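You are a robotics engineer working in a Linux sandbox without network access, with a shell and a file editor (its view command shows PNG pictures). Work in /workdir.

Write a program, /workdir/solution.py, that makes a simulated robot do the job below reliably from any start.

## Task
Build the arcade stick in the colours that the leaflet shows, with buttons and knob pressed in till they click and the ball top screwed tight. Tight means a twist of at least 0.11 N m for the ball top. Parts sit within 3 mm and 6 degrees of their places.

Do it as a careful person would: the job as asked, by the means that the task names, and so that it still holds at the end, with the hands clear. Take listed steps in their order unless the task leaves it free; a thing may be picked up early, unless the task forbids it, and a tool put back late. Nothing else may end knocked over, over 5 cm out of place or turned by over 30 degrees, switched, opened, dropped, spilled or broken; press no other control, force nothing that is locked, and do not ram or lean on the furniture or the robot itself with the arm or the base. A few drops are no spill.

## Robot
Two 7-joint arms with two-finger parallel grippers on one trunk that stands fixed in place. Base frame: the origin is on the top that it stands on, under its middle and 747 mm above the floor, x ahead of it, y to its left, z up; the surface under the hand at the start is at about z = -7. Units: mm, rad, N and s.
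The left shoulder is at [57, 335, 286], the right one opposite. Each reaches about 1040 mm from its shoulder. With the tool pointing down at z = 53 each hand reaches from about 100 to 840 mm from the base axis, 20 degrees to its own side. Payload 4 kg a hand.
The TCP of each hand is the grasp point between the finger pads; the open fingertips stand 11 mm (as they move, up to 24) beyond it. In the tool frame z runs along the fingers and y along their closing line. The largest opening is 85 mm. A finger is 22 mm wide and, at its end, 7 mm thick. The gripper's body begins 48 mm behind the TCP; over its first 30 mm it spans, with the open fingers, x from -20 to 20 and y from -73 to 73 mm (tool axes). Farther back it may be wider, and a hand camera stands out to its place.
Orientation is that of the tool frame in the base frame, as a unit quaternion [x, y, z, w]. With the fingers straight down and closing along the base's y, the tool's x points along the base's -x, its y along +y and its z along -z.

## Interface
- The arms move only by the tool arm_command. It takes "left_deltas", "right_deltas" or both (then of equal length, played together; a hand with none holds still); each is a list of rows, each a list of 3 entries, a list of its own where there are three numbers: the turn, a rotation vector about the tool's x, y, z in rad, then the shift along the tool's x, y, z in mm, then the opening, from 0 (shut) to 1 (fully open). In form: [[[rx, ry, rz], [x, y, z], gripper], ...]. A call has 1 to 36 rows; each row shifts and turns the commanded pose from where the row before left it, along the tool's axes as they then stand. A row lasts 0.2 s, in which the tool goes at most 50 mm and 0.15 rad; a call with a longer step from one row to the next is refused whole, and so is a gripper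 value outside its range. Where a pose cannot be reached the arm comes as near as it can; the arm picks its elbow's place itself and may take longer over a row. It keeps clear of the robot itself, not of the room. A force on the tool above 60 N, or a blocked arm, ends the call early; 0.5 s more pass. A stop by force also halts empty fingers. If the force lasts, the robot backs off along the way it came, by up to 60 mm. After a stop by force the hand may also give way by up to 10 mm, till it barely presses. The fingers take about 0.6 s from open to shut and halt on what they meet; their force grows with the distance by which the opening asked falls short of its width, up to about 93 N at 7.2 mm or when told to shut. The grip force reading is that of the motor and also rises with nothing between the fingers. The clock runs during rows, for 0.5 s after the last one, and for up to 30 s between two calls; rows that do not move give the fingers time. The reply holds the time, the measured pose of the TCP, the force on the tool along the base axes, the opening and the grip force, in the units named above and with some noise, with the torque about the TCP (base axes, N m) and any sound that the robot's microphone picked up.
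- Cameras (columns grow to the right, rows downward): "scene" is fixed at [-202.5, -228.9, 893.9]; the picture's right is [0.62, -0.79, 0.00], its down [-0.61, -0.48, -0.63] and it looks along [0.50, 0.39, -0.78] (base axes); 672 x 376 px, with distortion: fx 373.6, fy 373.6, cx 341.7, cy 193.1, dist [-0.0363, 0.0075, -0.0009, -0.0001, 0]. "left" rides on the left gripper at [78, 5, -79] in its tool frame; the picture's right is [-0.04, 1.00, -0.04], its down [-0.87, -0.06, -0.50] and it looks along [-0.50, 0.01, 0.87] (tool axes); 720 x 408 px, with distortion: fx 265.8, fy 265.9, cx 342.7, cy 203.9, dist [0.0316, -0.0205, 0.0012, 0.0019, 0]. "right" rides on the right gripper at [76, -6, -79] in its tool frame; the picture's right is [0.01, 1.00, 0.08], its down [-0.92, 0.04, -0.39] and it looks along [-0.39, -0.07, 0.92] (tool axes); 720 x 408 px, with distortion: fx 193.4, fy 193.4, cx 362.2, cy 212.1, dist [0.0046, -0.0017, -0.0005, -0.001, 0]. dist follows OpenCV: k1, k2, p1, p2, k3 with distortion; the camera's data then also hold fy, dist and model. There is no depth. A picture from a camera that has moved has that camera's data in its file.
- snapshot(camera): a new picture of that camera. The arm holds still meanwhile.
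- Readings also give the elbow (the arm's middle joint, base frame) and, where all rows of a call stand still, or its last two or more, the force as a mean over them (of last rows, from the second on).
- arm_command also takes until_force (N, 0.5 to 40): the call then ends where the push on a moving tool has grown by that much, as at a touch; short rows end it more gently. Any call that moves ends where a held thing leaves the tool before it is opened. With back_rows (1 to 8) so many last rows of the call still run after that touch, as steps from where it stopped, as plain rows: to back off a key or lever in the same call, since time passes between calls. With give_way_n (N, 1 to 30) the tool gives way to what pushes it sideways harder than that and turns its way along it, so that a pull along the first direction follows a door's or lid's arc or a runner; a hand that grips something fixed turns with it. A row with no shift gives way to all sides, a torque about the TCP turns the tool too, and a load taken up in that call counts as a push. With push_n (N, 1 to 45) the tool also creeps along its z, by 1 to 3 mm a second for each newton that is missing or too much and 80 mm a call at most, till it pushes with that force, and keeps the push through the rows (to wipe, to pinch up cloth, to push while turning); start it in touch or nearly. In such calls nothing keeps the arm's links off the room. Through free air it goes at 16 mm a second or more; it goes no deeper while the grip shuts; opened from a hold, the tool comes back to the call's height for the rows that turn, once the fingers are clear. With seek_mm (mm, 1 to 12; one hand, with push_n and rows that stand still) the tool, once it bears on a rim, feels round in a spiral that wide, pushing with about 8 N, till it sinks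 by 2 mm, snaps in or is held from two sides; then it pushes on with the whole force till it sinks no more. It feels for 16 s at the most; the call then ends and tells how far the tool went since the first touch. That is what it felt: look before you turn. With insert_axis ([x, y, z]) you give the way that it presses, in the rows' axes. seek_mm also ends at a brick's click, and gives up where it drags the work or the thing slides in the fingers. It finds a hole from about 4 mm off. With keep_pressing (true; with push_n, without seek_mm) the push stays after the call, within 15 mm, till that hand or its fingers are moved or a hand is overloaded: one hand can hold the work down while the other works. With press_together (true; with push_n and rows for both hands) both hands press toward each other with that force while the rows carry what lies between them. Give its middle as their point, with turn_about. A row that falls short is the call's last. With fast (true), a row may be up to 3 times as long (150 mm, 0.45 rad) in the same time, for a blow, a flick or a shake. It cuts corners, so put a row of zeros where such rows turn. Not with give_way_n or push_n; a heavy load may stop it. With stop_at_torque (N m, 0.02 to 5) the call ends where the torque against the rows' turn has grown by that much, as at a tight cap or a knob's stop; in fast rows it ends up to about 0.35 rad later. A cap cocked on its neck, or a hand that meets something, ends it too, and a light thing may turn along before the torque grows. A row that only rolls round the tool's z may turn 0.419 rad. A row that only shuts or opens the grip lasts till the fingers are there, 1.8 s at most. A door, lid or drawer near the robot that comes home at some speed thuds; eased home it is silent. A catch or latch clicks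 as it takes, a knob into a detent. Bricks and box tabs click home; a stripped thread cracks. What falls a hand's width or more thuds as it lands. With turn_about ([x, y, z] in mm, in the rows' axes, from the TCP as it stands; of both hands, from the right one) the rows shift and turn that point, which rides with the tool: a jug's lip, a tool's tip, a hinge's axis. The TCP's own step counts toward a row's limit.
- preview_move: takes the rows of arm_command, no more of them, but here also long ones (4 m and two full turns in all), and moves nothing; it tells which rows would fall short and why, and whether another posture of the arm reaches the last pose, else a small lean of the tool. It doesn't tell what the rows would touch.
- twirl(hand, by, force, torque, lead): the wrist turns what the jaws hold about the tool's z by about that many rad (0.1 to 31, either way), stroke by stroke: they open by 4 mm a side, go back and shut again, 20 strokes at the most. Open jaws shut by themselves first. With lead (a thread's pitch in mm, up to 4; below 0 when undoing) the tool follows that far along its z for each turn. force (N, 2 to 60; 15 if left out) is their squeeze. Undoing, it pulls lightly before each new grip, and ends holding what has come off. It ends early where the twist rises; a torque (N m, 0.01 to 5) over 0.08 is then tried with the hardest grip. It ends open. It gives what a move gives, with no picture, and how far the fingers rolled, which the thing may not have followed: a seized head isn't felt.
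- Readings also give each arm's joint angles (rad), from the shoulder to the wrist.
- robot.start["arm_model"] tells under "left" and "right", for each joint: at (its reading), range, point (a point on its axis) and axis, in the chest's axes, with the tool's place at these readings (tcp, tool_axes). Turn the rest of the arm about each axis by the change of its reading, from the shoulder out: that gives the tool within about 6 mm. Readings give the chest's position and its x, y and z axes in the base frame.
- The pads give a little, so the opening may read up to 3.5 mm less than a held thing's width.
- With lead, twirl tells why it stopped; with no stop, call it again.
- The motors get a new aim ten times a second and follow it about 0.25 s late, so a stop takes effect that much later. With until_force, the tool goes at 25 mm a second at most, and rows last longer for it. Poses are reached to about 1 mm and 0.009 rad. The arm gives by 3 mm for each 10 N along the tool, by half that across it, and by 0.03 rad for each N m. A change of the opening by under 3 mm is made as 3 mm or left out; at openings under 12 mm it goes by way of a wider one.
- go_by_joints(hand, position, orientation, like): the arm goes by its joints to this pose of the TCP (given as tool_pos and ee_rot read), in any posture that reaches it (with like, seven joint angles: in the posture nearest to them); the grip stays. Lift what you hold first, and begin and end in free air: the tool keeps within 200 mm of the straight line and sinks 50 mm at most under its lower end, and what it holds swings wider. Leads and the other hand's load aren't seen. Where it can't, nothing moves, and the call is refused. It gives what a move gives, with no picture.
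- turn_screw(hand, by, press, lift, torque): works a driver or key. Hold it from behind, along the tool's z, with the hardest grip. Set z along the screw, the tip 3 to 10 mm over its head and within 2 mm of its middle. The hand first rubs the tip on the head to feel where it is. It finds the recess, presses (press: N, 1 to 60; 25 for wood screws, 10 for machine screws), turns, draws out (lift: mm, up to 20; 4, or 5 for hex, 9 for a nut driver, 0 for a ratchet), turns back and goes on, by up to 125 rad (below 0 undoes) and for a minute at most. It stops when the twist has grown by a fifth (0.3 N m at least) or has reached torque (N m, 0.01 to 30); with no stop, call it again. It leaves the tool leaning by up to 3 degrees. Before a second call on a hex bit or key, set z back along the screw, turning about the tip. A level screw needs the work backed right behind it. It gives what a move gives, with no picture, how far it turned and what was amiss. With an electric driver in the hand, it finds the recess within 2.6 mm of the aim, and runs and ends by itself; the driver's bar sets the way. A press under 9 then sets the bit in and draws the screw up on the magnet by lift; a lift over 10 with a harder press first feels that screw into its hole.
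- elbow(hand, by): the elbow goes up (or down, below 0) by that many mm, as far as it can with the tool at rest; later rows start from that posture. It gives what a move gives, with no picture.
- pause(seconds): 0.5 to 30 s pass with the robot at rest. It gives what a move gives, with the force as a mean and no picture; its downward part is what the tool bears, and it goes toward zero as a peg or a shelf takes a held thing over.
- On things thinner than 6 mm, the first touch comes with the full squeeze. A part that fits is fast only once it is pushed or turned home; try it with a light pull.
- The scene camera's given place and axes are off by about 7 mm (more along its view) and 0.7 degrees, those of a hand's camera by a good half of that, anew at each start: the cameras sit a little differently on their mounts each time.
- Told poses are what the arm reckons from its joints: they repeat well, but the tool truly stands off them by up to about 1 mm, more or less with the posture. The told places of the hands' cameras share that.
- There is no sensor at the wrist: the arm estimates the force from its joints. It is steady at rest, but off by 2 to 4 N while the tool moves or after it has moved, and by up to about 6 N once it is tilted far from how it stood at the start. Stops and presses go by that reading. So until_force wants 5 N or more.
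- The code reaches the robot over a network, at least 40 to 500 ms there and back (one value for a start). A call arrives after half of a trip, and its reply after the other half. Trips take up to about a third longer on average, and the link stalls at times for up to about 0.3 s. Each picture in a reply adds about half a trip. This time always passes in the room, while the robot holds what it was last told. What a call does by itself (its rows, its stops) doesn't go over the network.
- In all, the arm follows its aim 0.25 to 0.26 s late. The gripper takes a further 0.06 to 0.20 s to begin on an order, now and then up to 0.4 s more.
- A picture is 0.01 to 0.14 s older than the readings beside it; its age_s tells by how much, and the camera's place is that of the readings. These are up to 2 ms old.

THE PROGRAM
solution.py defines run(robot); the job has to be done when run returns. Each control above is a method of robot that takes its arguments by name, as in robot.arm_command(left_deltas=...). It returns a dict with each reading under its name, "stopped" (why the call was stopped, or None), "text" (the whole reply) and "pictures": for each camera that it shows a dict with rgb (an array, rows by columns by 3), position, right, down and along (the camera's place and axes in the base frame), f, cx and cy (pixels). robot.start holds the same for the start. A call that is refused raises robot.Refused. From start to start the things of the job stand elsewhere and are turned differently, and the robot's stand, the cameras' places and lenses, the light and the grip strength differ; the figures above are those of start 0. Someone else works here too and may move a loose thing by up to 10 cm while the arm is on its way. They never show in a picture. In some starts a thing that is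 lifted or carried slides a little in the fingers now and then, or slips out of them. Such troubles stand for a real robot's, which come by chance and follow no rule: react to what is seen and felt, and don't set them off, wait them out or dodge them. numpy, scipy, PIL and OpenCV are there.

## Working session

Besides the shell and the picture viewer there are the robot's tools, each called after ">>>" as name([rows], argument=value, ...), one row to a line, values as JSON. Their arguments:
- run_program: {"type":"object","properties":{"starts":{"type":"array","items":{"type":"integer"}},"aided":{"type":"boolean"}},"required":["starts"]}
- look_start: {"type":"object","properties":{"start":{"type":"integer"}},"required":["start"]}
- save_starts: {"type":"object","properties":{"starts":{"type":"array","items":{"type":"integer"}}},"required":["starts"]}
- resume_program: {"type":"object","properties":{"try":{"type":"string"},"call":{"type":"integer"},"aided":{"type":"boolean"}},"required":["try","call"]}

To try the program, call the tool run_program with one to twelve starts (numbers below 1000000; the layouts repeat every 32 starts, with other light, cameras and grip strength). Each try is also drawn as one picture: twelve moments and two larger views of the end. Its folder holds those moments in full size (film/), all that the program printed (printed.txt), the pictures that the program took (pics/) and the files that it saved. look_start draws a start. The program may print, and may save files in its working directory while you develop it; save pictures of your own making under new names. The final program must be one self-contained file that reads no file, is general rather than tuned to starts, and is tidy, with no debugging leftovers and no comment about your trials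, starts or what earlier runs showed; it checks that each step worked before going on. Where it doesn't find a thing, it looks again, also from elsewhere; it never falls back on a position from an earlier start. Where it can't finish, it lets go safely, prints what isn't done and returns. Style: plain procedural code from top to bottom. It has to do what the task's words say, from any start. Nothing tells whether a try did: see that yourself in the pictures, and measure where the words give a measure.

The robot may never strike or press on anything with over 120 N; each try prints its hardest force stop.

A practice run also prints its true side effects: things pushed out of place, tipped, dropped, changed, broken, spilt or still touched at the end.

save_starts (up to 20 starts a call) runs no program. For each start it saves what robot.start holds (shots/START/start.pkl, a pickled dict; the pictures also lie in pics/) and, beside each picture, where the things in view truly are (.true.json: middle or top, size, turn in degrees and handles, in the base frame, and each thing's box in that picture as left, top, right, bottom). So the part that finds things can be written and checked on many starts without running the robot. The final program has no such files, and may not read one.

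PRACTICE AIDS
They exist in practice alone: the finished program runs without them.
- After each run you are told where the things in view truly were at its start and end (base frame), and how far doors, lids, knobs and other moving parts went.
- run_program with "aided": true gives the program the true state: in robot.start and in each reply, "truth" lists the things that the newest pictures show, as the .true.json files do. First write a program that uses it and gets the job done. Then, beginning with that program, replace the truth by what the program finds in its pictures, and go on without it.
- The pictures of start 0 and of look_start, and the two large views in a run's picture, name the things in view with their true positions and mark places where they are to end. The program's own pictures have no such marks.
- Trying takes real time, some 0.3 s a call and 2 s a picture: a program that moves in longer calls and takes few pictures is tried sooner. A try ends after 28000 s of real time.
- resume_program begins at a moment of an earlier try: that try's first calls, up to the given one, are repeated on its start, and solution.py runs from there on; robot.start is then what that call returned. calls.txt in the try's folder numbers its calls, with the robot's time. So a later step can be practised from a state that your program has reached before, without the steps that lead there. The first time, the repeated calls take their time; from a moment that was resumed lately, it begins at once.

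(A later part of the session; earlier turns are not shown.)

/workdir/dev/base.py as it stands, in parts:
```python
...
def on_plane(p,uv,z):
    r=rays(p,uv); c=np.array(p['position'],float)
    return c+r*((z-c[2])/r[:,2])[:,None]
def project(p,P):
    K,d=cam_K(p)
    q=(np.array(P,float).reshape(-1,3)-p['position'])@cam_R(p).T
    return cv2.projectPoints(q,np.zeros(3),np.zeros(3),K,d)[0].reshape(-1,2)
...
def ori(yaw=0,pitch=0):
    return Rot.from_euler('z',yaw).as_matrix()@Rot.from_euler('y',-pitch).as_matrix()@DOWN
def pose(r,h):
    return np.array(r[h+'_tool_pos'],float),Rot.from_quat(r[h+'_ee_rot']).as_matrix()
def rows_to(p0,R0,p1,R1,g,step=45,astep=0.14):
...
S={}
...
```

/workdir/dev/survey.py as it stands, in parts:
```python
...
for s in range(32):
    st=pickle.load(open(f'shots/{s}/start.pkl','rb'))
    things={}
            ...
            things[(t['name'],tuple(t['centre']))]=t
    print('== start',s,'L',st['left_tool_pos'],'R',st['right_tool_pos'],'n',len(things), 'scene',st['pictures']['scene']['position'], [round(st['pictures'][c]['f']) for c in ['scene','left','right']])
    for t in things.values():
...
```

View /workdir/dev/a.png

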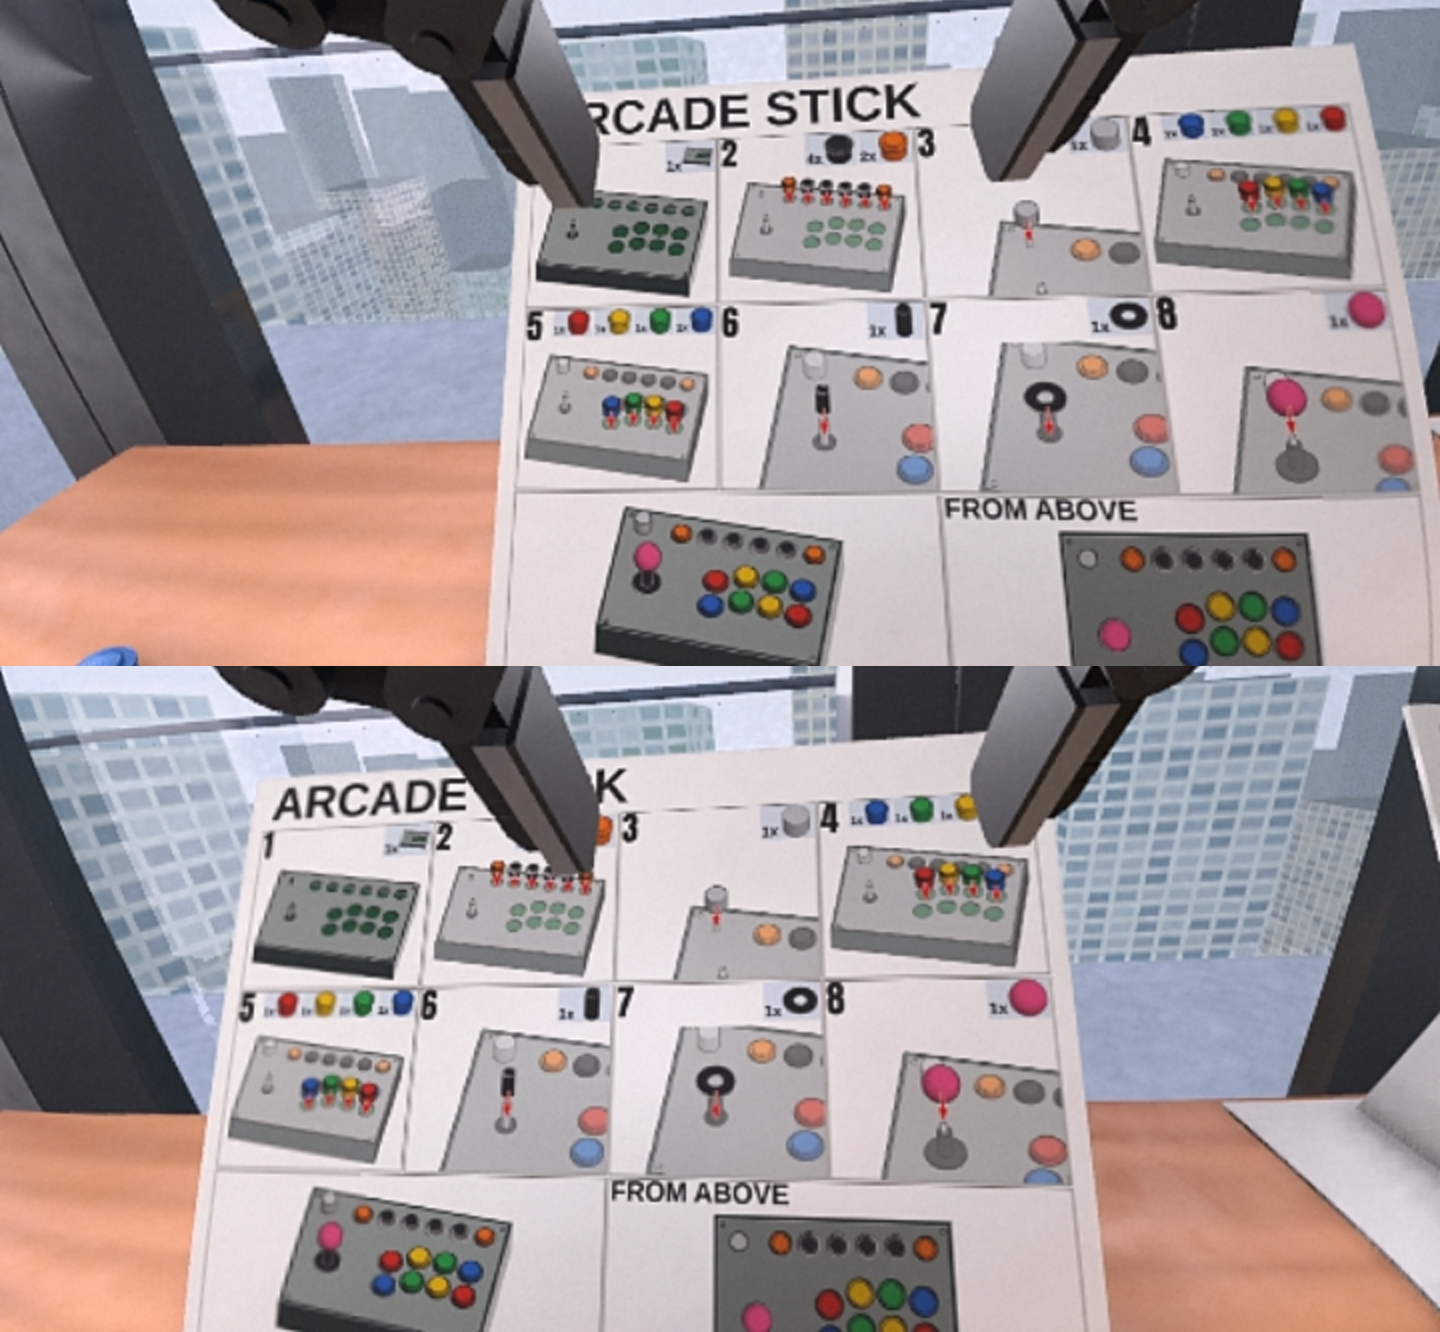

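View /workdir/dev/b.png

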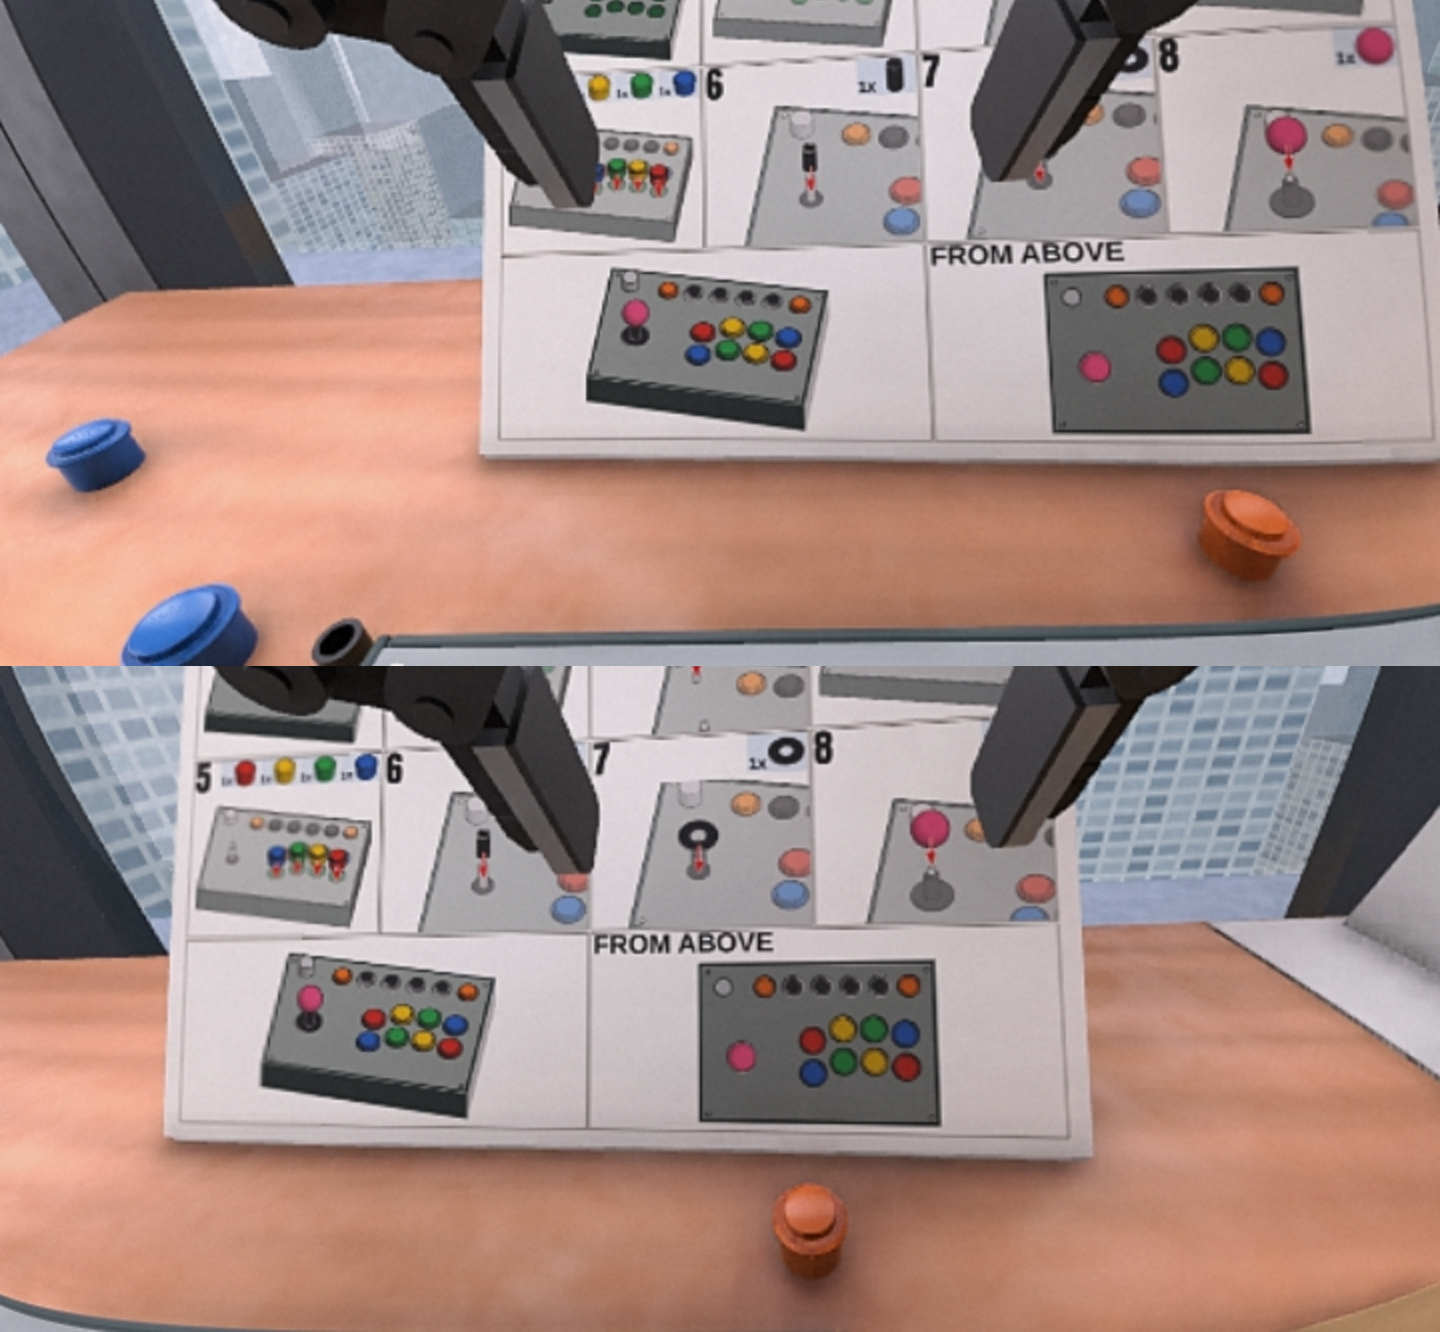

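View /workdir/dev/c.png

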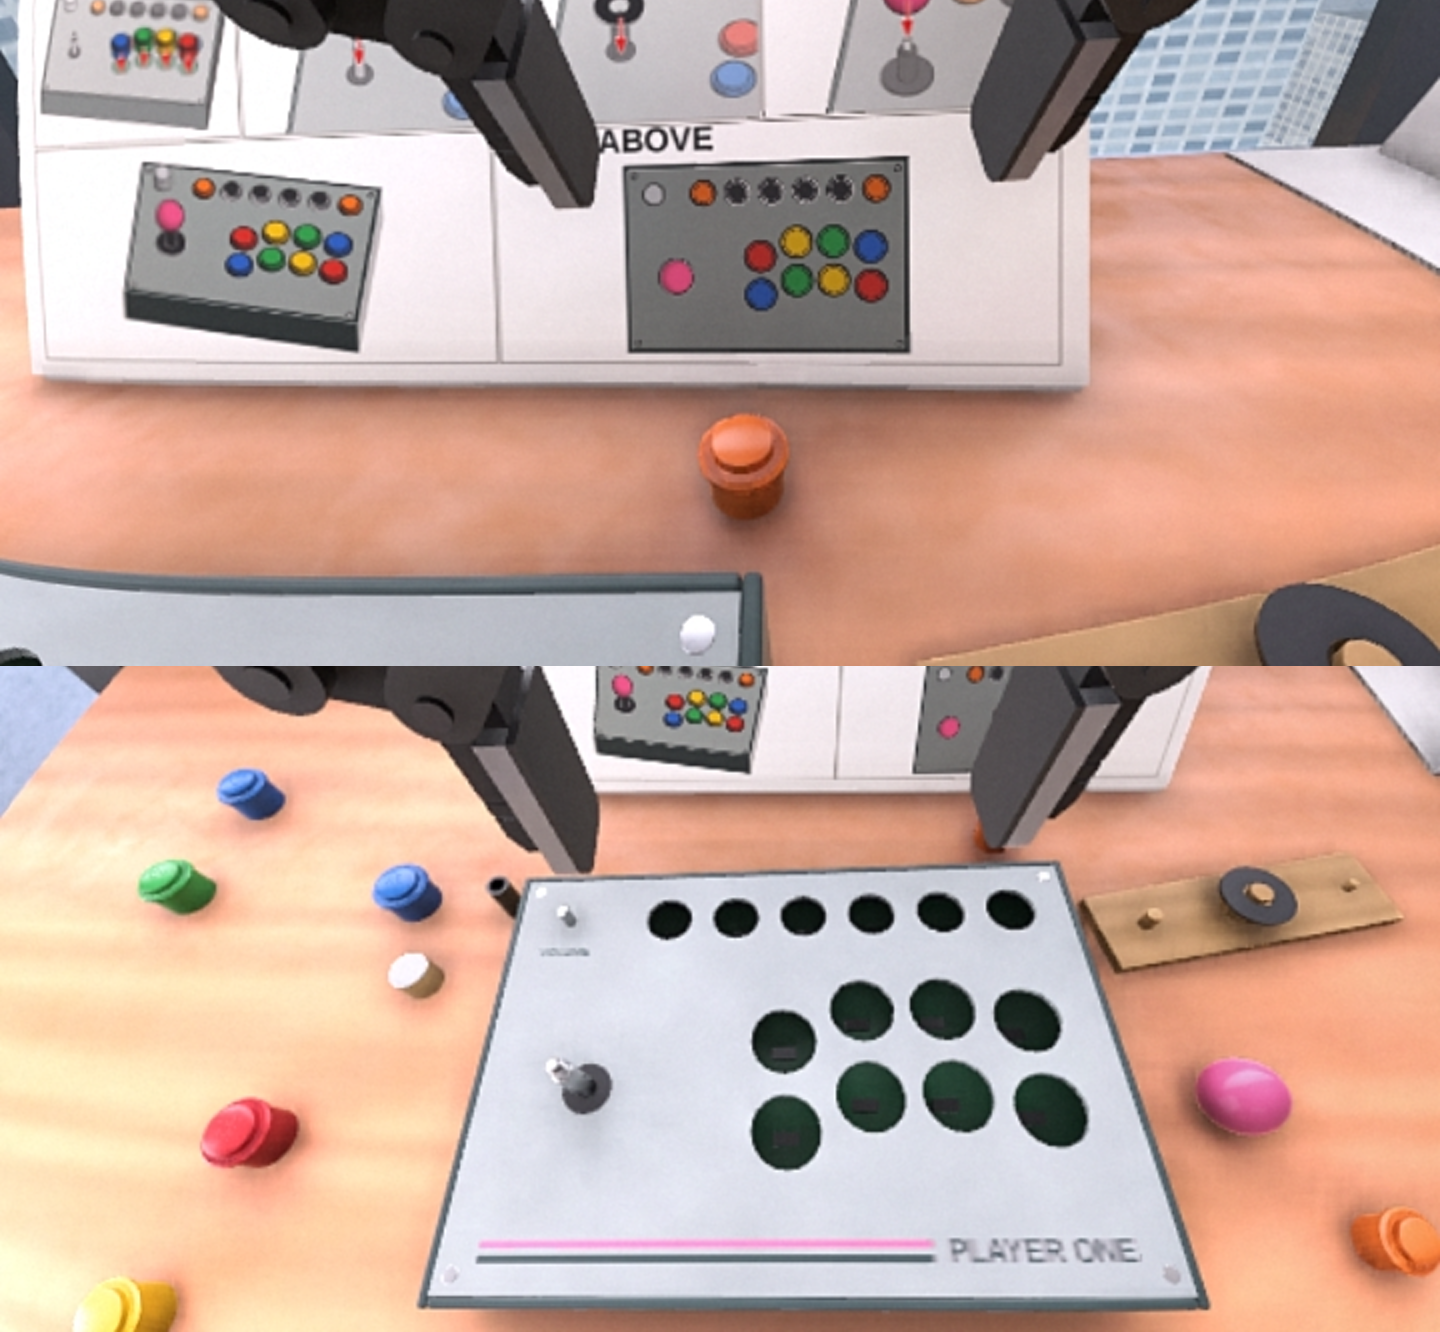

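```bash
cd /workdir; python3 - <<'E'
exec(open('/workdir/dev/base.py').read())
np.set_printoptions(precision=3,suppress=True,linewidth=150)
for s in [0,1]:
  st=pickle.load(open(f'shots/{s}/start.pkl','rb'))
  for h in ['left','right']:
    m=st['arm_model'][h]
    P=np.array(m['point']+[m['tcp']]);A=np.array(m['axis']+m['tool_axes'])
    for i in range(7):
        R=Rot.from_rotvec(-m['at'][i]*A[i]/np.linalg.norm(A[i])).as_matrix()
        P[i+1:]=(P[i+1:]-P[i])@R.T+P[i];A[i+1:]=A[i+1:]@R.T
    print(s,h);print(P.T.round(1));print(A.T.round(2))
# camera mounts
import json
for h in ['left','right']:
  L=[]
  for s in range(32):
    st=pickle.load(open(f'shots/{s}/start.pkl','rb'))
    p,R=pose(st,h);c=st['pictures'][h]
    L.append(np.r_[R.T@(c['position']-p),R.T@c['along'],R.T@c['right'],c['f'],c['cx'],c['cy'],c['dist'][:2],c['rgb'].shape[:2],st['chest position']])
    if c['model']!='radial': print(s,h,c['model'])
  L=np.array(L);print(L.min(0));print(L.max(0))
# leaflet crops from hand cameras
ims=[]
for s in range(32):
    st=pickle.load(open(f'shots/{s}/start.pkl','rb'))
    cy=json.load(open(f'shots/{s}/pics/000_scene.true.json'))['things'][0]['centre'][1]
    h=min(['left','right'],key=lambda h:abs(st[h+'_tool_pos'][1]-(cy-150)))
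    c=st['pictures'][h]
    a,b=np.meshgrid(np.arange(cy+200,cy-400,-1.8),np.arange(150,-20,-1.8))
    P=np.stack([530+b*0.42,a,b*0.9],-1)
    uv=project(c,P).reshape(a.shape+(2,)).astype(np.float32)
    im=cv2.remap(c['rgb'],uv[...,0],uv[...,1],cv2.INTER_CUBIC)
    cv2.putText(im,str(s),(2,15),0,0.5,(255,0,0),2);ims.append(im)
cv2.imwrite('dev/a.png',np.vstack([np.hstack(ims[i:i+4]) for i in range(0,32,4)])[:,:,::-1])
E
```

```text
0 left
[[  60.    60.    60.1   60.    60.1   60.1   60.1   60.1]
 [ 330.   335.4  341.8  335.4  329.1  328.8  328.6  328.6]
 [-128.3   -0.   210.4  420.8  629.2  735.2  902.6 1044.7]]
[[ 0. -0.  0. -0.  0. -0.  0. -1.  0.  0.]
 [ 0.  1.  0.  1.  0.  1.  0. -0. -1.  0.]
 [-1.  0.  1. -0.  1. -0.  1.  0.  0.  1.]]
0 right
[[  60.    59.9   60.    60.    59.9   59.9   59.9   60. ]
 [-330.  -335.4 -341.8 -335.4 -329.  -328.8 -328.6 -328.6]
 [-128.3   -0.   210.4  420.8  629.2  735.1  902.6 1044.6]]
[[ 0. -0.  0. -0.  0. -0.  0. -1.  0. -0.]
 [ 0.  1. -0.  1. -0.  1. -0. -0. -1.  0.]
 [ 1.  0. -1. -0. -1. -0. -1. -0.  0.  1.]]
1 left
[[  60.    60.    60.    59.9   59.9   59.9   59.9   60. ]
 [ 330.   335.4  341.7  335.4  329.   328.8  328.6  328.7]
 [-128.3    0.   210.4  420.8  629.2  735.2  902.7 1044.7]]
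[[ 0.  0.  0. -0. -0.  0. -0. -1. -0. -0.]
 [ 0.  1. -0.  1.  0.  1.  0.  0. -1.  0.]
 [-1.  0.  1. -0.  1. -0.  1. -0.  0.  1.]]
1 right
[[  60.    60.1   60.    60.1   60.1   60.    60.    60. ]
 [-330.  -335.4 -341.7 -335.3 -329.  -328.9 -328.7 -328.6]
 [-128.3    0.   210.4  420.8  629.2  735.1  902.6 1044.6]]
[[ 0.  0.  0. -0.  0. -0. -0. -1.  0.  0.]
 [ 0.  1. -0.  1. -0.  1. -0. -0. -1.  0.]
 [ 1.  0. -1. -0. -1. -0. -1.  0. -0.  1.]]
[ 73.545  -7.401 -83.869  -0.5    -0.068   0.863  -0.098   0.994  -0.062 151.2   338.4   191.8    -0.005  -0.028 408.    720.     -0.2    -0.2
 285.6  ]
[ 85.4     4.372 -77.262  -0.353   0.068   0.935   0.103   0.999   0.088 268.8   378.2   212.2     0.072   0.023 408.    720.      0.2     0.3
 286.   ]
[ 74.439  -6.4   -85.7    -0.506  -0.07    0.862  -0.113   0.993  -0.061 157.3   338.8   191.8    -0.006  -0.038 408.    720.     -0.2    -0.2
 285.6  ]
[ 84.729   6.2   -78.105  -0.355   0.067   0.934   0.088   1.      0.1   300.8   377.6   213.8     0.073   0.008 408.    720.      0.2     0.3
 286.   ]
```

View /workdir/dev/a.png

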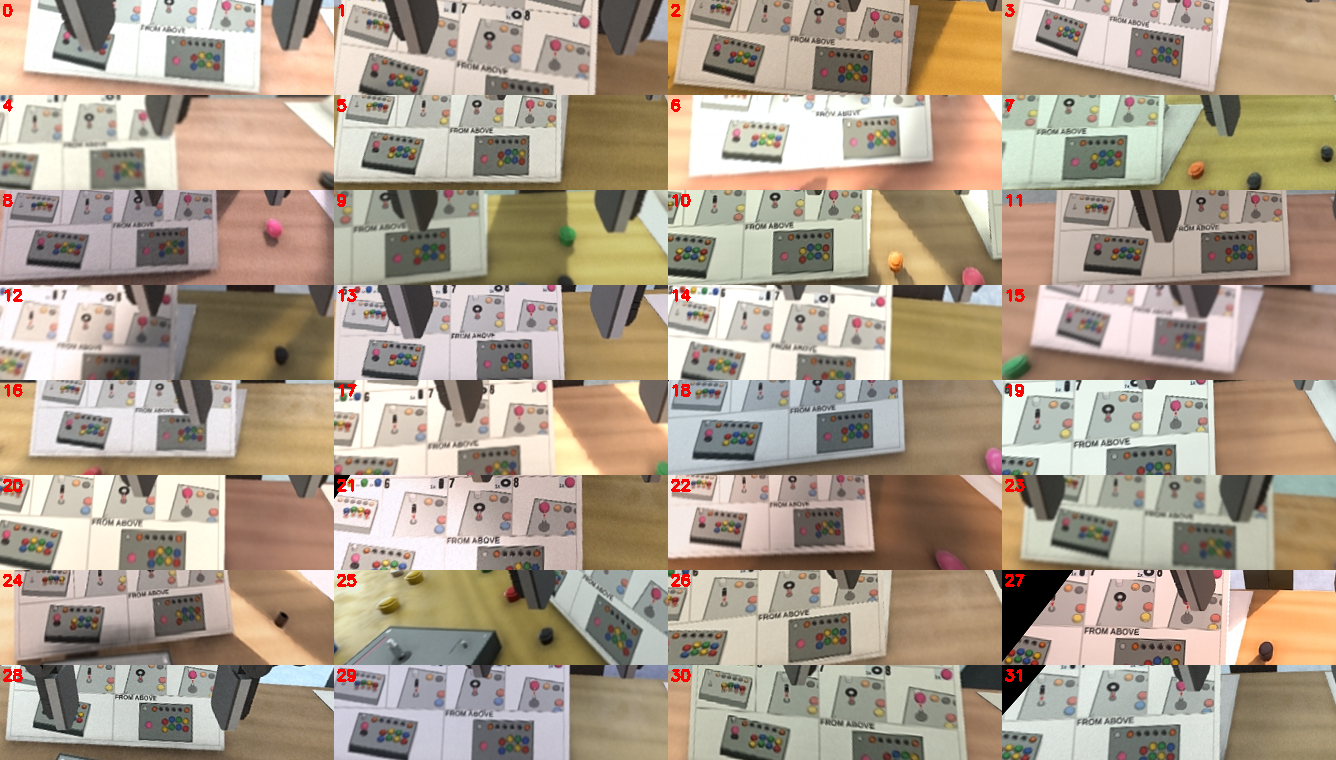

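```bash
cd /workdir; cat >> dev/base.py <<'E'
np.set_printoptions(precision=2,suppress=True,linewidth=170)
UP,FORE,HAND=420.8,314.4,309.5
SH={'left':np.array([60,330,285.9]),'right':np.array([60,-330,285.9])}
SG={'left':np.array([-1,1,1,1,1,1,1.]),'right':np.array([1,1,-1,1,-1,1,-1.])}
LO=np.array([-3.054,-2.199,-3.054,0.035,-3.054,-2.042,-3.054]);HI=np.array([3.054,2.199,3.054,2.53,3.054,2.042,3.054])
def Rz(a): c,s=np.cos(a),np.sin(a); return np.array([[c,-s,0],[s,c,0],[0,0,1]])
def Ry(a): c,s=np.cos(a),np.sin(a); return np.array([[c,0,s],[0,1,0],[-s,0,c]])
def wrap(a): return (a+np.pi)%(2*np.pi)-np.pi
def ik(h,p,R,q3=0.):
    w=np.array(p)-HAND*R[:,2]-SH[h]
    c=(w@w-UP**2-FORE**2)/(2*UP*FORE)
    if abs(c)>1: return None
    q4=np.arccos(c)
    v=np.array([FORE*np.sin(q4)*np.cos(q3),FORE*np.sin(q4)*np.sin(q3),UP+FORE*c])
    rho=np.hypot(w[0],w[1])
    if rho<=abs(v[1]): return None
    q1=np.arctan2(w[1],w[0])-np.arcsin(v[1]/rho)
    q2=np.arctan2(np.sqrt(rho**2-v[1]**2),w[2])-np.arctan2(v[0],v[2])
    M=(Rz(q1)@Ry(q2)@Rz(q3)@Ry(q4)).T@R@Rz(np.pi)
    q5=np.arctan2(M[1,2],M[0,2]);q6=np.arccos(np.clip(M[2,2],-1,1))
    if abs(q5)>np.pi/2+0.3: q5=wrap(q5+np.pi);q6=-q6
    N=(Rz(q5)@Ry(q6)).T@M
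    q=np.array([q1,q2,q3,q4,q5,q6,np.arctan2(N[1,0],N[0,0])])*SG[h]
    return q if np.all(q>LO)and np.all(q<HI) else None
def goj(robot,h,p,R):
    q=ik(h,p,R)
    if q is None: print('NO IK',h,p); return None
    t=time.time()
    try:
        S['r']=robot.go_by_joints(hand=h,position=[float(x) for x in p],orientation=Rot.from_matrix(R).as_quat().tolist(),like=q.tolist())
    except robot.Refused as e:
        print('refused',h,p,e); return None
    p1,R1=pose(S['r'],h)
    print('J',h,np.round(p,1),'err',p1-p,Rot.from_matrix(R.T@R1).as_rotvec()*1000,'dq',np.array(S['r'][h+'_joint angles'])-q,S['r']['stopped'],'t',S['r']['t'],'real',round(time.time()-t,1))
    return S['r']
PICS=[]
def snap(robot,h,tag=''):
    r=robot.snapshot(camera=h);p=r['pictures'][h]
    if h!='scene': p['tool']=pose(S['r'],h)
    p['tag']=tag;p['hand']=h;p['truth']=r.get('truth');PICS.append(p)
    pickle.dump(PICS,open('pics.pkl','wb'))
    return p
def extra(r):
    return [l for l in r['text'].split('\n') if not l.startswith(('left_','right_','chest','t:','truth'))]
E
cat dev/base.py - > solution.py <<'E'
def run(robot):
    S['r']=robot.start
    goj(robot,'right',[330,-400,320],ori(np.pi))
    print(extra(S['r']))
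    C=np.array([345,179,0.])
    for yaw in [2.4,-2.3,-0.9,0.8]:
        for z in [190,120]:
            goj(robot,'left',C+Rz(yaw)@[50,0,z],ori(yaw)) and snap(robot,'left','case')
    for name,c in [('shaft',[330,280,80]),('post',[415,285,60])]:
        for yaw in [-1.57,3.0]:
            goj(robot,'left',np.array(c)+Rz(yaw)@[10,0,30],ori(yaw,0.35)) and snap(robot,'left',name)
    goj(robot,'left',[350,400,150],ori(2.5))
    for name,c,yaws in [('red',[326,455,21],[-2.2,3.0]),('knob',[412,396,11],[-1.9,-1.4]),('sleeve',[460,348,22],[-2.6,3.1])]:
        for yaw,pt,up in zip(yaws,[0.35,0],[22,30]):
            goj(robot,'left',np.array(c)+[0,0,110],ori(yaw,pt))
            goj(robot,'left',np.array(c)+[0,0,up+(10 if name!='red' else 0)],ori(yaw,pt)) and snap(robot,'left',name)
            goj(robot,'left',np.array(c)+[0,0,110],ori(yaw,pt))
    goj(robot,'left',[300,550,250],ori(3.1))
    for yaw in [2.4,0.9,-2.3,-0.9]:
        goj(robot,'right',C+Rz(yaw)@[50,0,130],ori(yaw)) and snap(robot,'right','case')
    for name,c,yaws in [('orange',[252,-75,18],[2.2,-0.2]),('washer',[422,-87,15],[1.5,0.1]),('ball',[330,-20,28],[1.6,0.1])]:
        for yaw,pt,up in zip(yaws,[0.35,0],[22,30]):
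            goj(robot,'right',np.array(c)+[0,0,110],ori(yaw,pt))
            goj(robot,'right',np.array(c)+[0,0,up],ori(yaw,pt)) and snap(robot,'right',name)
            goj(robot,'right',np.array(c)+[0,0,110],ori(yaw,pt))
E
```

```text
(no output)
```

>>> run_program(starts=[0], aided=true)

```text
start 0: the program ran to its end; ended at 248 s after 83 calls; force stops 0; side effects: none; picture: runs/005_start0/film.png
truly, at the start (base frame, mm): arcade stick case middle [345.0, 179.0, 38.0], turned -92.0 degrees; shaft sleeve middle [460.0, 348.0, 7.0], turned 178.0 degrees; dust washer middle [422.0, -87.0, 14.0], turned 97.0 degrees; large red button middle [326.0, 455.0, 7.0], turned -59.0 degrees; large yellow button middle [247.0, 486.0, 7.0], turned -147.0 degrees; large blue button middle [469.0, 414.0, 7.0], turned 171.0 degrees; large blue button middle [566.0, 557.0, 7.0], turned 108.0 degrees; large green button middle [486.0, 573.0, 7.0], turned 93.0 degrees; large yellow button middle [184.0, 390.0, 7.0], turned -71.0 degrees; large red button middle [141.0, 279.0, 7.0], turned -173.0 degrees; small orange button middle [252.0, -75.0, 5.0], turned -45.0 degrees; small black button middle [191.0, 211.0, 5.0], turned -130.0 degrees; small black button middle [187.0, 131.0, 5.0], turned 173.0 degrees; small black button middle [176.0, -203.0, 5.0], turned -54.0 degrees; small orange button middle [488.0, 36.0, 5.0], turned 177.0 degrees; volume knob middle [412.0, 396.0, 2.0], turned -134.0 degrees
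truly, at the end (base frame, mm): arcade stick case middle [345.0, 179.0, 38.0], turned -92.0 degrees; shaft sleeve middle [460.0, 348.0, 7.0], turned 178.0 degrees; dust washer middle [422.0, -87.0, 14.0], turned 97.0 degrees; large red button middle [326.0, 455.0, 7.0], turned -59.0 degrees; large yellow button middle [247.0, 486.0, 7.0], turned -147.0 degrees; large blue button middle [469.0, 414.0, 7.0], turned 171.0 degrees; large blue button middle [566.0, 557.0, 7.0], turned 108.0 degrees; large green button middle [486.0, 573.0, 7.0], turned 93.0 degrees; large yellow button middle [184.0, 390.0, 7.0], turned -71.0 degrees; large red button middle [141.0, 279.0, 7.0], turned -173.0 degrees; small orange button middle [252.0, -75.0, 5.0], turned -45.0 degrees; small black button middle [191.0, 211.0, 5.0], turned -130.0 degrees; small black button middle [187.0, 131.0, 5.0], turned 173.0 degrees; small black button middle [176.0, -203.0, 5.0], turned -54.0 degrees; small orange button middle [488.0, 36.0, 5.0], turned 177.0 degrees; volume knob middle [412.0, 396.0, 2.0], turned -134.0 degrees
  0.01] None t 150.9 real 5.0
J right [376.1 139.8 130. ] err [0.32 0.17 0.4 ] [ 0.    0.   -2.22] dq [-0.03  0.   -0.06 -0.    0.04  0.   -0.03] None t 156.3 real 2.9
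J right [252 -75 128] err [-0.7 -0.2  0.3] [ 2.02  3.96 -0.13] dq [ 0.02 -0.    0.03  0.   -0.01  0.    0.01] None t 164.0 real 3.7
J right [252 -75  40] err [-0.1 -0.3 -0.2] [ 5.07 -4.14  2.06] dq [-0.02  0.   -0.02  0.01 -0.   -0.01  0.01] None t 166.2 real 1.3
J right [252 -75 128] err [-0.3  0.   0.3] [ 3.9  -1.65  0.46] dq [-0.   -0.    0.    0.   -0.   -0.    0.01] None t 168.7 real 1.1
J right [252 -75 128] err [0.7 0.3 0.1] [0.   0.   0.33] dq [-0.01  0.   -0.01 -0.    0.    0.    0.  ] None t 178.3 real 4.3
J right [252 -75  48] err [-0.3  0.3 -0.6] [0.   0.   0.33] dq [-0.02  0.   -0.02 -0.    0.02 -0.   -0.02] None t 180.1 real 1.2
J right [252 -75 128] err [ 0.1 -0.5  0.3] [-1.99  0.2   0.33] dq [-0.02 -0.   -0.01  0.    0.01 -0.   -0.  ] None t 182.1 real 0.9
J right [422 -87 125] err [ 0.  -0.1 -0.2] [-1.8   0.17 -4.41] dq [ 0.02  0.    0.03  0.   -0.02  0.01  0.03] None t 193.1 real 5.5
J right [422 -87  37] err [0.3 0.  0.2] [-3.14  1.61 -4.17] dq [-0.    0.    0.   -0.    0.01  0.01  0.  ] None t 195.1 real 1.3
J right [422 -87 125] err [0.4 0.1 0.1] [ 0.03 -1.25 -1.86] dq [ 0.    0.    0.01 -0.   -0.01  0.    0.01] None t 197.4 real 1.3
J right [422 -87 125] err [-0.4 -0.2  0. ] [-3.89 -2.2  -0.02] dq [-0.06 -0.   -0.08  0.    0.05 -0.   -0.04] None t 210.1 real 6.2
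J right [422 -87  45] err [-0.4  0.4 -0.1] [-3.89 -2.2  -0.02] dq [-0.02 -0.   -0.02  0.    0.02 -0.   -0.01] None t 211.6 real 1.0
J right [422 -87 125] err [-0.2  0.1  0. ] [-3.89 -2.2   1.98] dq [-0.04 -0.   -0.04  0.    0.03 -0.   -0.02] None t 213.5 real 0.8
J right [330 -20 138] err [0.4 0.2 0.1] [1.13 1.81 1.73] dq [-0. -0.  0.  0.  0.  0.  0.] None t 226.7 real 6.0
J right [330 -20  50] err [-0.2 -0.3 -0.2] [ 0.68 -0.97 -1.07] dq [-0.01  0.   -0.01  0.01 -0.01 -0.01  0.01] None t 229.2 real 1.4
J right [330 -20 138] err [0.3 0.4 0. ] [-1.43 -2.62 -5.02] dq [-0.    0.    0.    0.   -0.01  0.    0.02] None t 231.9 real 1.2
J right [330 -20 138] err [0.  0.1 0. ] [-2.2   3.89  1.98] dq [-0.04  0.   -0.04 -0.    0.02  0.   -0.02] None t 244.4 real 5.6
J right [330 -20  58] err [0.5 0.  0.2] [-0.2   3.99  1.98] dq [ 0.   -0.    0.02 -0.   -0.02  0.    0.02] None t 246.0 real 0.9
J right [330 -20 138] err [-0.2  0.2  0.6] [-2.1   1.9   1.98] dq [-0.03  0.   -0.03 -0.    0.02  0.   -0.02] None t 247.8 real 0.9
```

```bash
cd /workdir; grep -v '^J' runs/005_start0/printed.txt | cut -c1-300; head -8 runs/005_start0/printed.txt; python3 - <<'E'
exec(open('/workdir/dev/base.py').read())
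P=pickle.load(open('runs/005_start0/pics.pkl','rb'))
print([p['tag'] for p in P])
C={'shaft':[330,280,62],'post':[415,285,48],'red':[326,455,8],'knob':[412,396,3],'sleeve':[460,348,7],'orange':[252,-75,5],'washer':[422,-87,12],'ball':[330,-20,10]}
ims=[]
for p in P:
    if p['tag'] in C:
        c=np.array(C[p['tag']],float);d=c-p['position'];d/=np.linalg.norm(d)
        r=np.cross(d,[0,0,1]);r/=np.linalg.norm(r);u=np.cross(r,d)
        a,b=np.meshgrid(np.linspace(-32,32,340),np.linspace(32,-32,340))
        uv=project(p,c+a[...,None]*r+b[...,None]*u).reshape(340,340,2).astype(np.float32)
        ims.append(cv2.remap(p['rgb'],uv[...,0],uv[...,1],cv2.INTER_CUBIC))
while len(ims)%4: ims.append(ims[0]*0)
cv2.imwrite('dev/a.png',np.vstack([np.hstack(ims[i:i+4]) for i in range(0,len(ims),4)])[:,:,::-1])
E
```

```text
[]
J right [ 330 -400  320] err [ 0.1  0.2 -0.7] [ 2. -2. -2.] dq [ 0.04  0.    0.04  0.    0.   -0.    0.  ] None t 6.8 real 3.2
[]
J left [308.1 212.8 190. ] err [ 0.27  0.13 -0.4 ] [-0.72 -1.86 -0.64] dq [-0.08  0.01 -0.08 -0.    0.01  0.   -0.01] None t 15.4 real 4.2
J left [308.1 212.8 120. ] err [-0.13  0.53 -0.6 ] [-1.45 -3.73 -0.64] dq [-0.01  0.    0.   -0.    0.    0.    0.  ] None t 17.4 real 0.8
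J left [311.7 141.7 190. ] err [ 0.11  0.19 -0.2 ] [-1.01 -2.64  1.08] dq [ 0.01 -0.    0.01  0.   -0.01 -0.    0.01] None t 23.7 real 2.7
J left [311.7 141.7 120. ] err [ 0.01  0.69 -0.7 ] [-1.01 -2.64  1.08] dq [ 0.    0.    0.01  0.   -0.01 -0.01  0.02] None t 25.6 real 0.8
J left [376.1 139.8 190. ] err [-0.38  0.07 -0.1 ] [-4.47 -0.06 -2.22] dq [ 0.04 -0.    0.06  0.   -0.02 -0.    0.02] None t 30.5 real 2.3
J left [376.1 139.8 120. ] err [-0.08  0.07 -0.7 ] [-4.47 -0.06 -2.22] dq [ 0.04  0.    0.06  0.   -0.03 -0.    0.03] None t 32.4 real 0.8
['case', 'case', 'case', 'case', 'case', 'case', 'case', 'case', 'shaft', 'shaft', 'post', 'post', 'red', 'red', 'knob', 'knob', 'sleeve', 'sleeve', 'case', 'case', 'case', 'case', 'orange', 'orange', 'washer', 'washer', 'ball', 'ball']
```

View /workdir/dev/a.png

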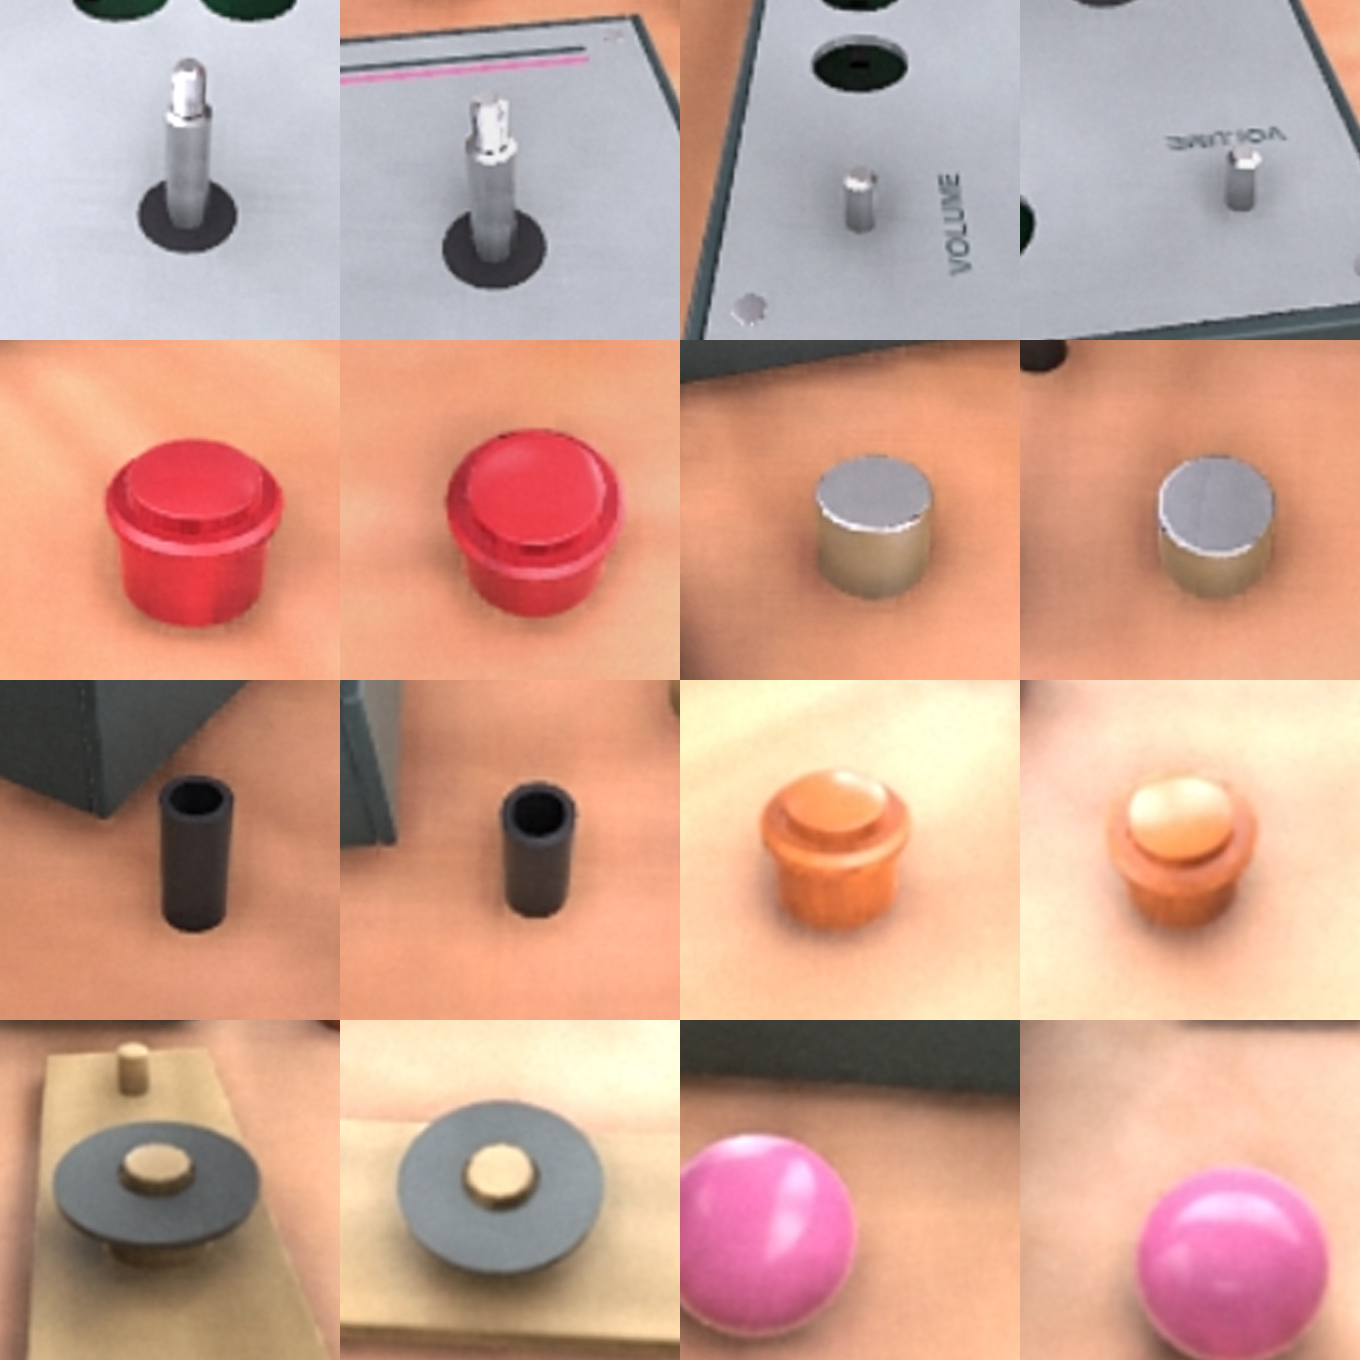

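```bash
cd /workdir; cat > dev/measure_case.py <<'E'
exec(open('/workdir/dev/base.py').read())
from scipy.optimize import least_squares
from scipy.ndimage import map_coordinates
ALL=pickle.load(open('runs/005_start0/pics.pkl','rb'))
P=[p for p in ALL if p['tag']=='case']
p=pickle.load(open('runs/004_start0/pics.pkl','rb'))[7]
uv=np.array([[669,919],[736,917],[803,916],[871,914],[940,912],[1010,910],[783,1041],[861,1010],[942,1009],[1026,1020],[786,1132],[871,1097],[957,1096],[1051,1110],[586,1089]],float)
uv=np.c_[719.5-uv[:,0]/2,407.5-(uv[:,1]-666+150)/2]
H=on_plane(p,uv,42)[:,:2]
def fix(p,e):
    t,R=p['tool'];q=dict(p)
    q['position']=p['position']+R@e[:3]
    D=Rot.from_rotvec(R@e[3:6]/1000).as_matrix()
    for k in['right','down','along']: q[k]=D@p[k]
    if len(e)>6: q['f']=p['f']*(1+e[6]/1000);q['fy']=p['fy']*(1+e[6]/1000)
    return q
A=np.linspace(0,2*np.pi,32,endpoint=False);U=np.c_[np.cos(A),np.sin(A)]
def model(x,p,grow=0):
    H=x[:30].reshape(15,2);z,th,rs,rl,rc=x[30:35]
    e=x[35:42] if p['hand']=='left' else x[42:49]
    q=fix(p,e);r=np.array([rs]*6+[rl]*8+[rc])+grow
    XY=H[:,None]+r[:,None,None]*U
    far=((XY-q['position'][:2])*U).sum(-1)>0
    far[14]=False
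    return project(q,np.dstack([XY,z-th*far])),far.ravel()
x=np.r_[H.ravel(),42,2,12,15,11,np.zeros(14)]
for reach in [7,5,3,2.5]:
    obs=[]
    for p in P:
        a,far=model(x,p);n=model(x,p,0.5)[0]-a
        t=(np.roll(a.reshape(15,32,2),1,1)-np.roll(a.reshape(15,32,2),-1,1)).reshape(-1,2);m=np.c_[t[:,1],-t[:,0]];n=m*np.sign((m*n).sum(1))[:,None];n/=np.linalg.norm(n,axis=1)[:,None]
        s=np.arange(-reach-1,reach+1.01,0.25);g=p['rgb'].astype(np.float32).mean(2)
        q=a[:,None]+s[None,:,None]*n[:,None]
        v=map_coordinates(g,[q[...,1],q[...,0]],order=3,cval=0);d=v[:,4:]-v[:,:-4];k=d.argmax(1)
        w=np.clip(d-0.6*d.max(1)[:,None],1e-9,None);off=(w*s[2:-2]).sum(1)/w.sum(1)
        ok=(d.max(1)>15)&(a[:,0]>8)&(a[:,0]<712)&(a[:,1]>8)&(a[:,1]<225)
        obs.append((a+off[:,None]*n,n,ok))
    f=lambda x:np.concatenate([((model(x,p)[0]-o)*n).sum(1)[ok] for p,(o,n,ok) in zip(P,obs)])
    r=least_squares(f,x,loss='cauchy',f_scale=0.4);x=r.x
    print(len(r.fun),np.median(abs(r.fun)),x[30:35],x[35:42],x[42:])
for p,(o,n,ok) in zip(P,obs):
    g=lambda d:((model(x+np.r_[np.tile(d[:2],15),d[2],np.zeros(18)],p)[0]-o)*n).sum(1)[ok]
    r=least_squares(g,np.zeros(3),loss='cauchy',f_scale=0.3);print(p['hand'],ok.sum(),r.x,np.median(abs(r.fun)))
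H=x[:30].reshape(15,2);d=np.polyfit(np.arange(6),H[:6],1)[0];yaw=np.arctan2(d[1],d[0]);print(np.degrees(yaw),np.hypot(*d))
print((H-[345,179])@Rz(yaw)[:2,:2])
pickle.dump([fix(p,x[35:42] if p['hand']=='left' else x[42:49]) for p in ALL],open('dev/cal0.pkl','wb'));np.save('dev/x0.npy',x)
E
python3 dev/measure_case.py
```

```text
3100 0.5587733907504642 [42.91  1.32 11.55 14.6   8.58] [   0.71   -4.55   -5.    -13.45    1.81 -226.07   13.64] [  -0.45   -7.37    0.54    0.05   -7.32 -227.84   11.82]
4232 0.23020013850270615 [58.8   1.7  12.53 15.64 11.23] [ -1.49   5.33 -20.99 -11.31   2.45  88.6    3.88] [  1.92   0.42 -15.98  -0.89  -4.78  88.59   9.89]
4230 0.22955682076671788 [59.06  2.02 12.   14.94 10.95] [ -1.97   6.82 -21.24 -11.17   2.28 143.37   4.08] [  2.05   1.87 -15.96  -0.72  -4.66 143.04   8.43]
4232 0.230266503929123 [58.03  2.08 11.99 14.94 10.97] [ -2.22   7.45 -20.17 -11.27   1.85 168.32   3.14] [  2.27   2.59 -15.1   -0.61  -5.18 168.1    9.17]
left 298 [-0.17 -0.01  0.23] 0.151265533057938
left 262 [0.13 0.02 0.19] 0.24656573886134264
left 397 [ 0.12 -0.12 -0.36] 0.14689525668818548
left 338 [0.08 0.22 0.25] 0.2041912997231538
left 430 [-0.21 -0.13 -0.37] 0.14472227866414514
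left 346 [0.14 0.13 0.14] 0.1943490376373253
left 380 [ 0.15 -0.06 -0.02] 0.1635179650627025
left 329 [0.11 0.11 0.01] 0.2763460403456681
right 395 [-0.2  -0.07 -0.08] 0.18825762143230848
right 385 [-0.07 -0.19 -0.05] 0.15015041104908766
right 362 [-0.08 -0.14 -0.1 ] 0.20341255015752108
right 310 [-0.18 -0.09  0.05] 0.19203213142799525
-101.86595495715804 35.15609281268895
[[-62.92  67.28]
 [-27.71  67.29]
 [  7.52  67.28]
 [ 42.65  67.3 ]
 [ 77.78  67.28]
 [112.85  67.29]
 [ -4.54   0.91]
 [ 32.65  14.98]
 [ 69.8   15.  ]
 [107.06   8.92]
 [ -4.58 -38.33]
 [ 32.64 -24.21]
 [ 69.87 -24.24]
 [107.15 -30.29]
 [-92.94 -19.27]]
```

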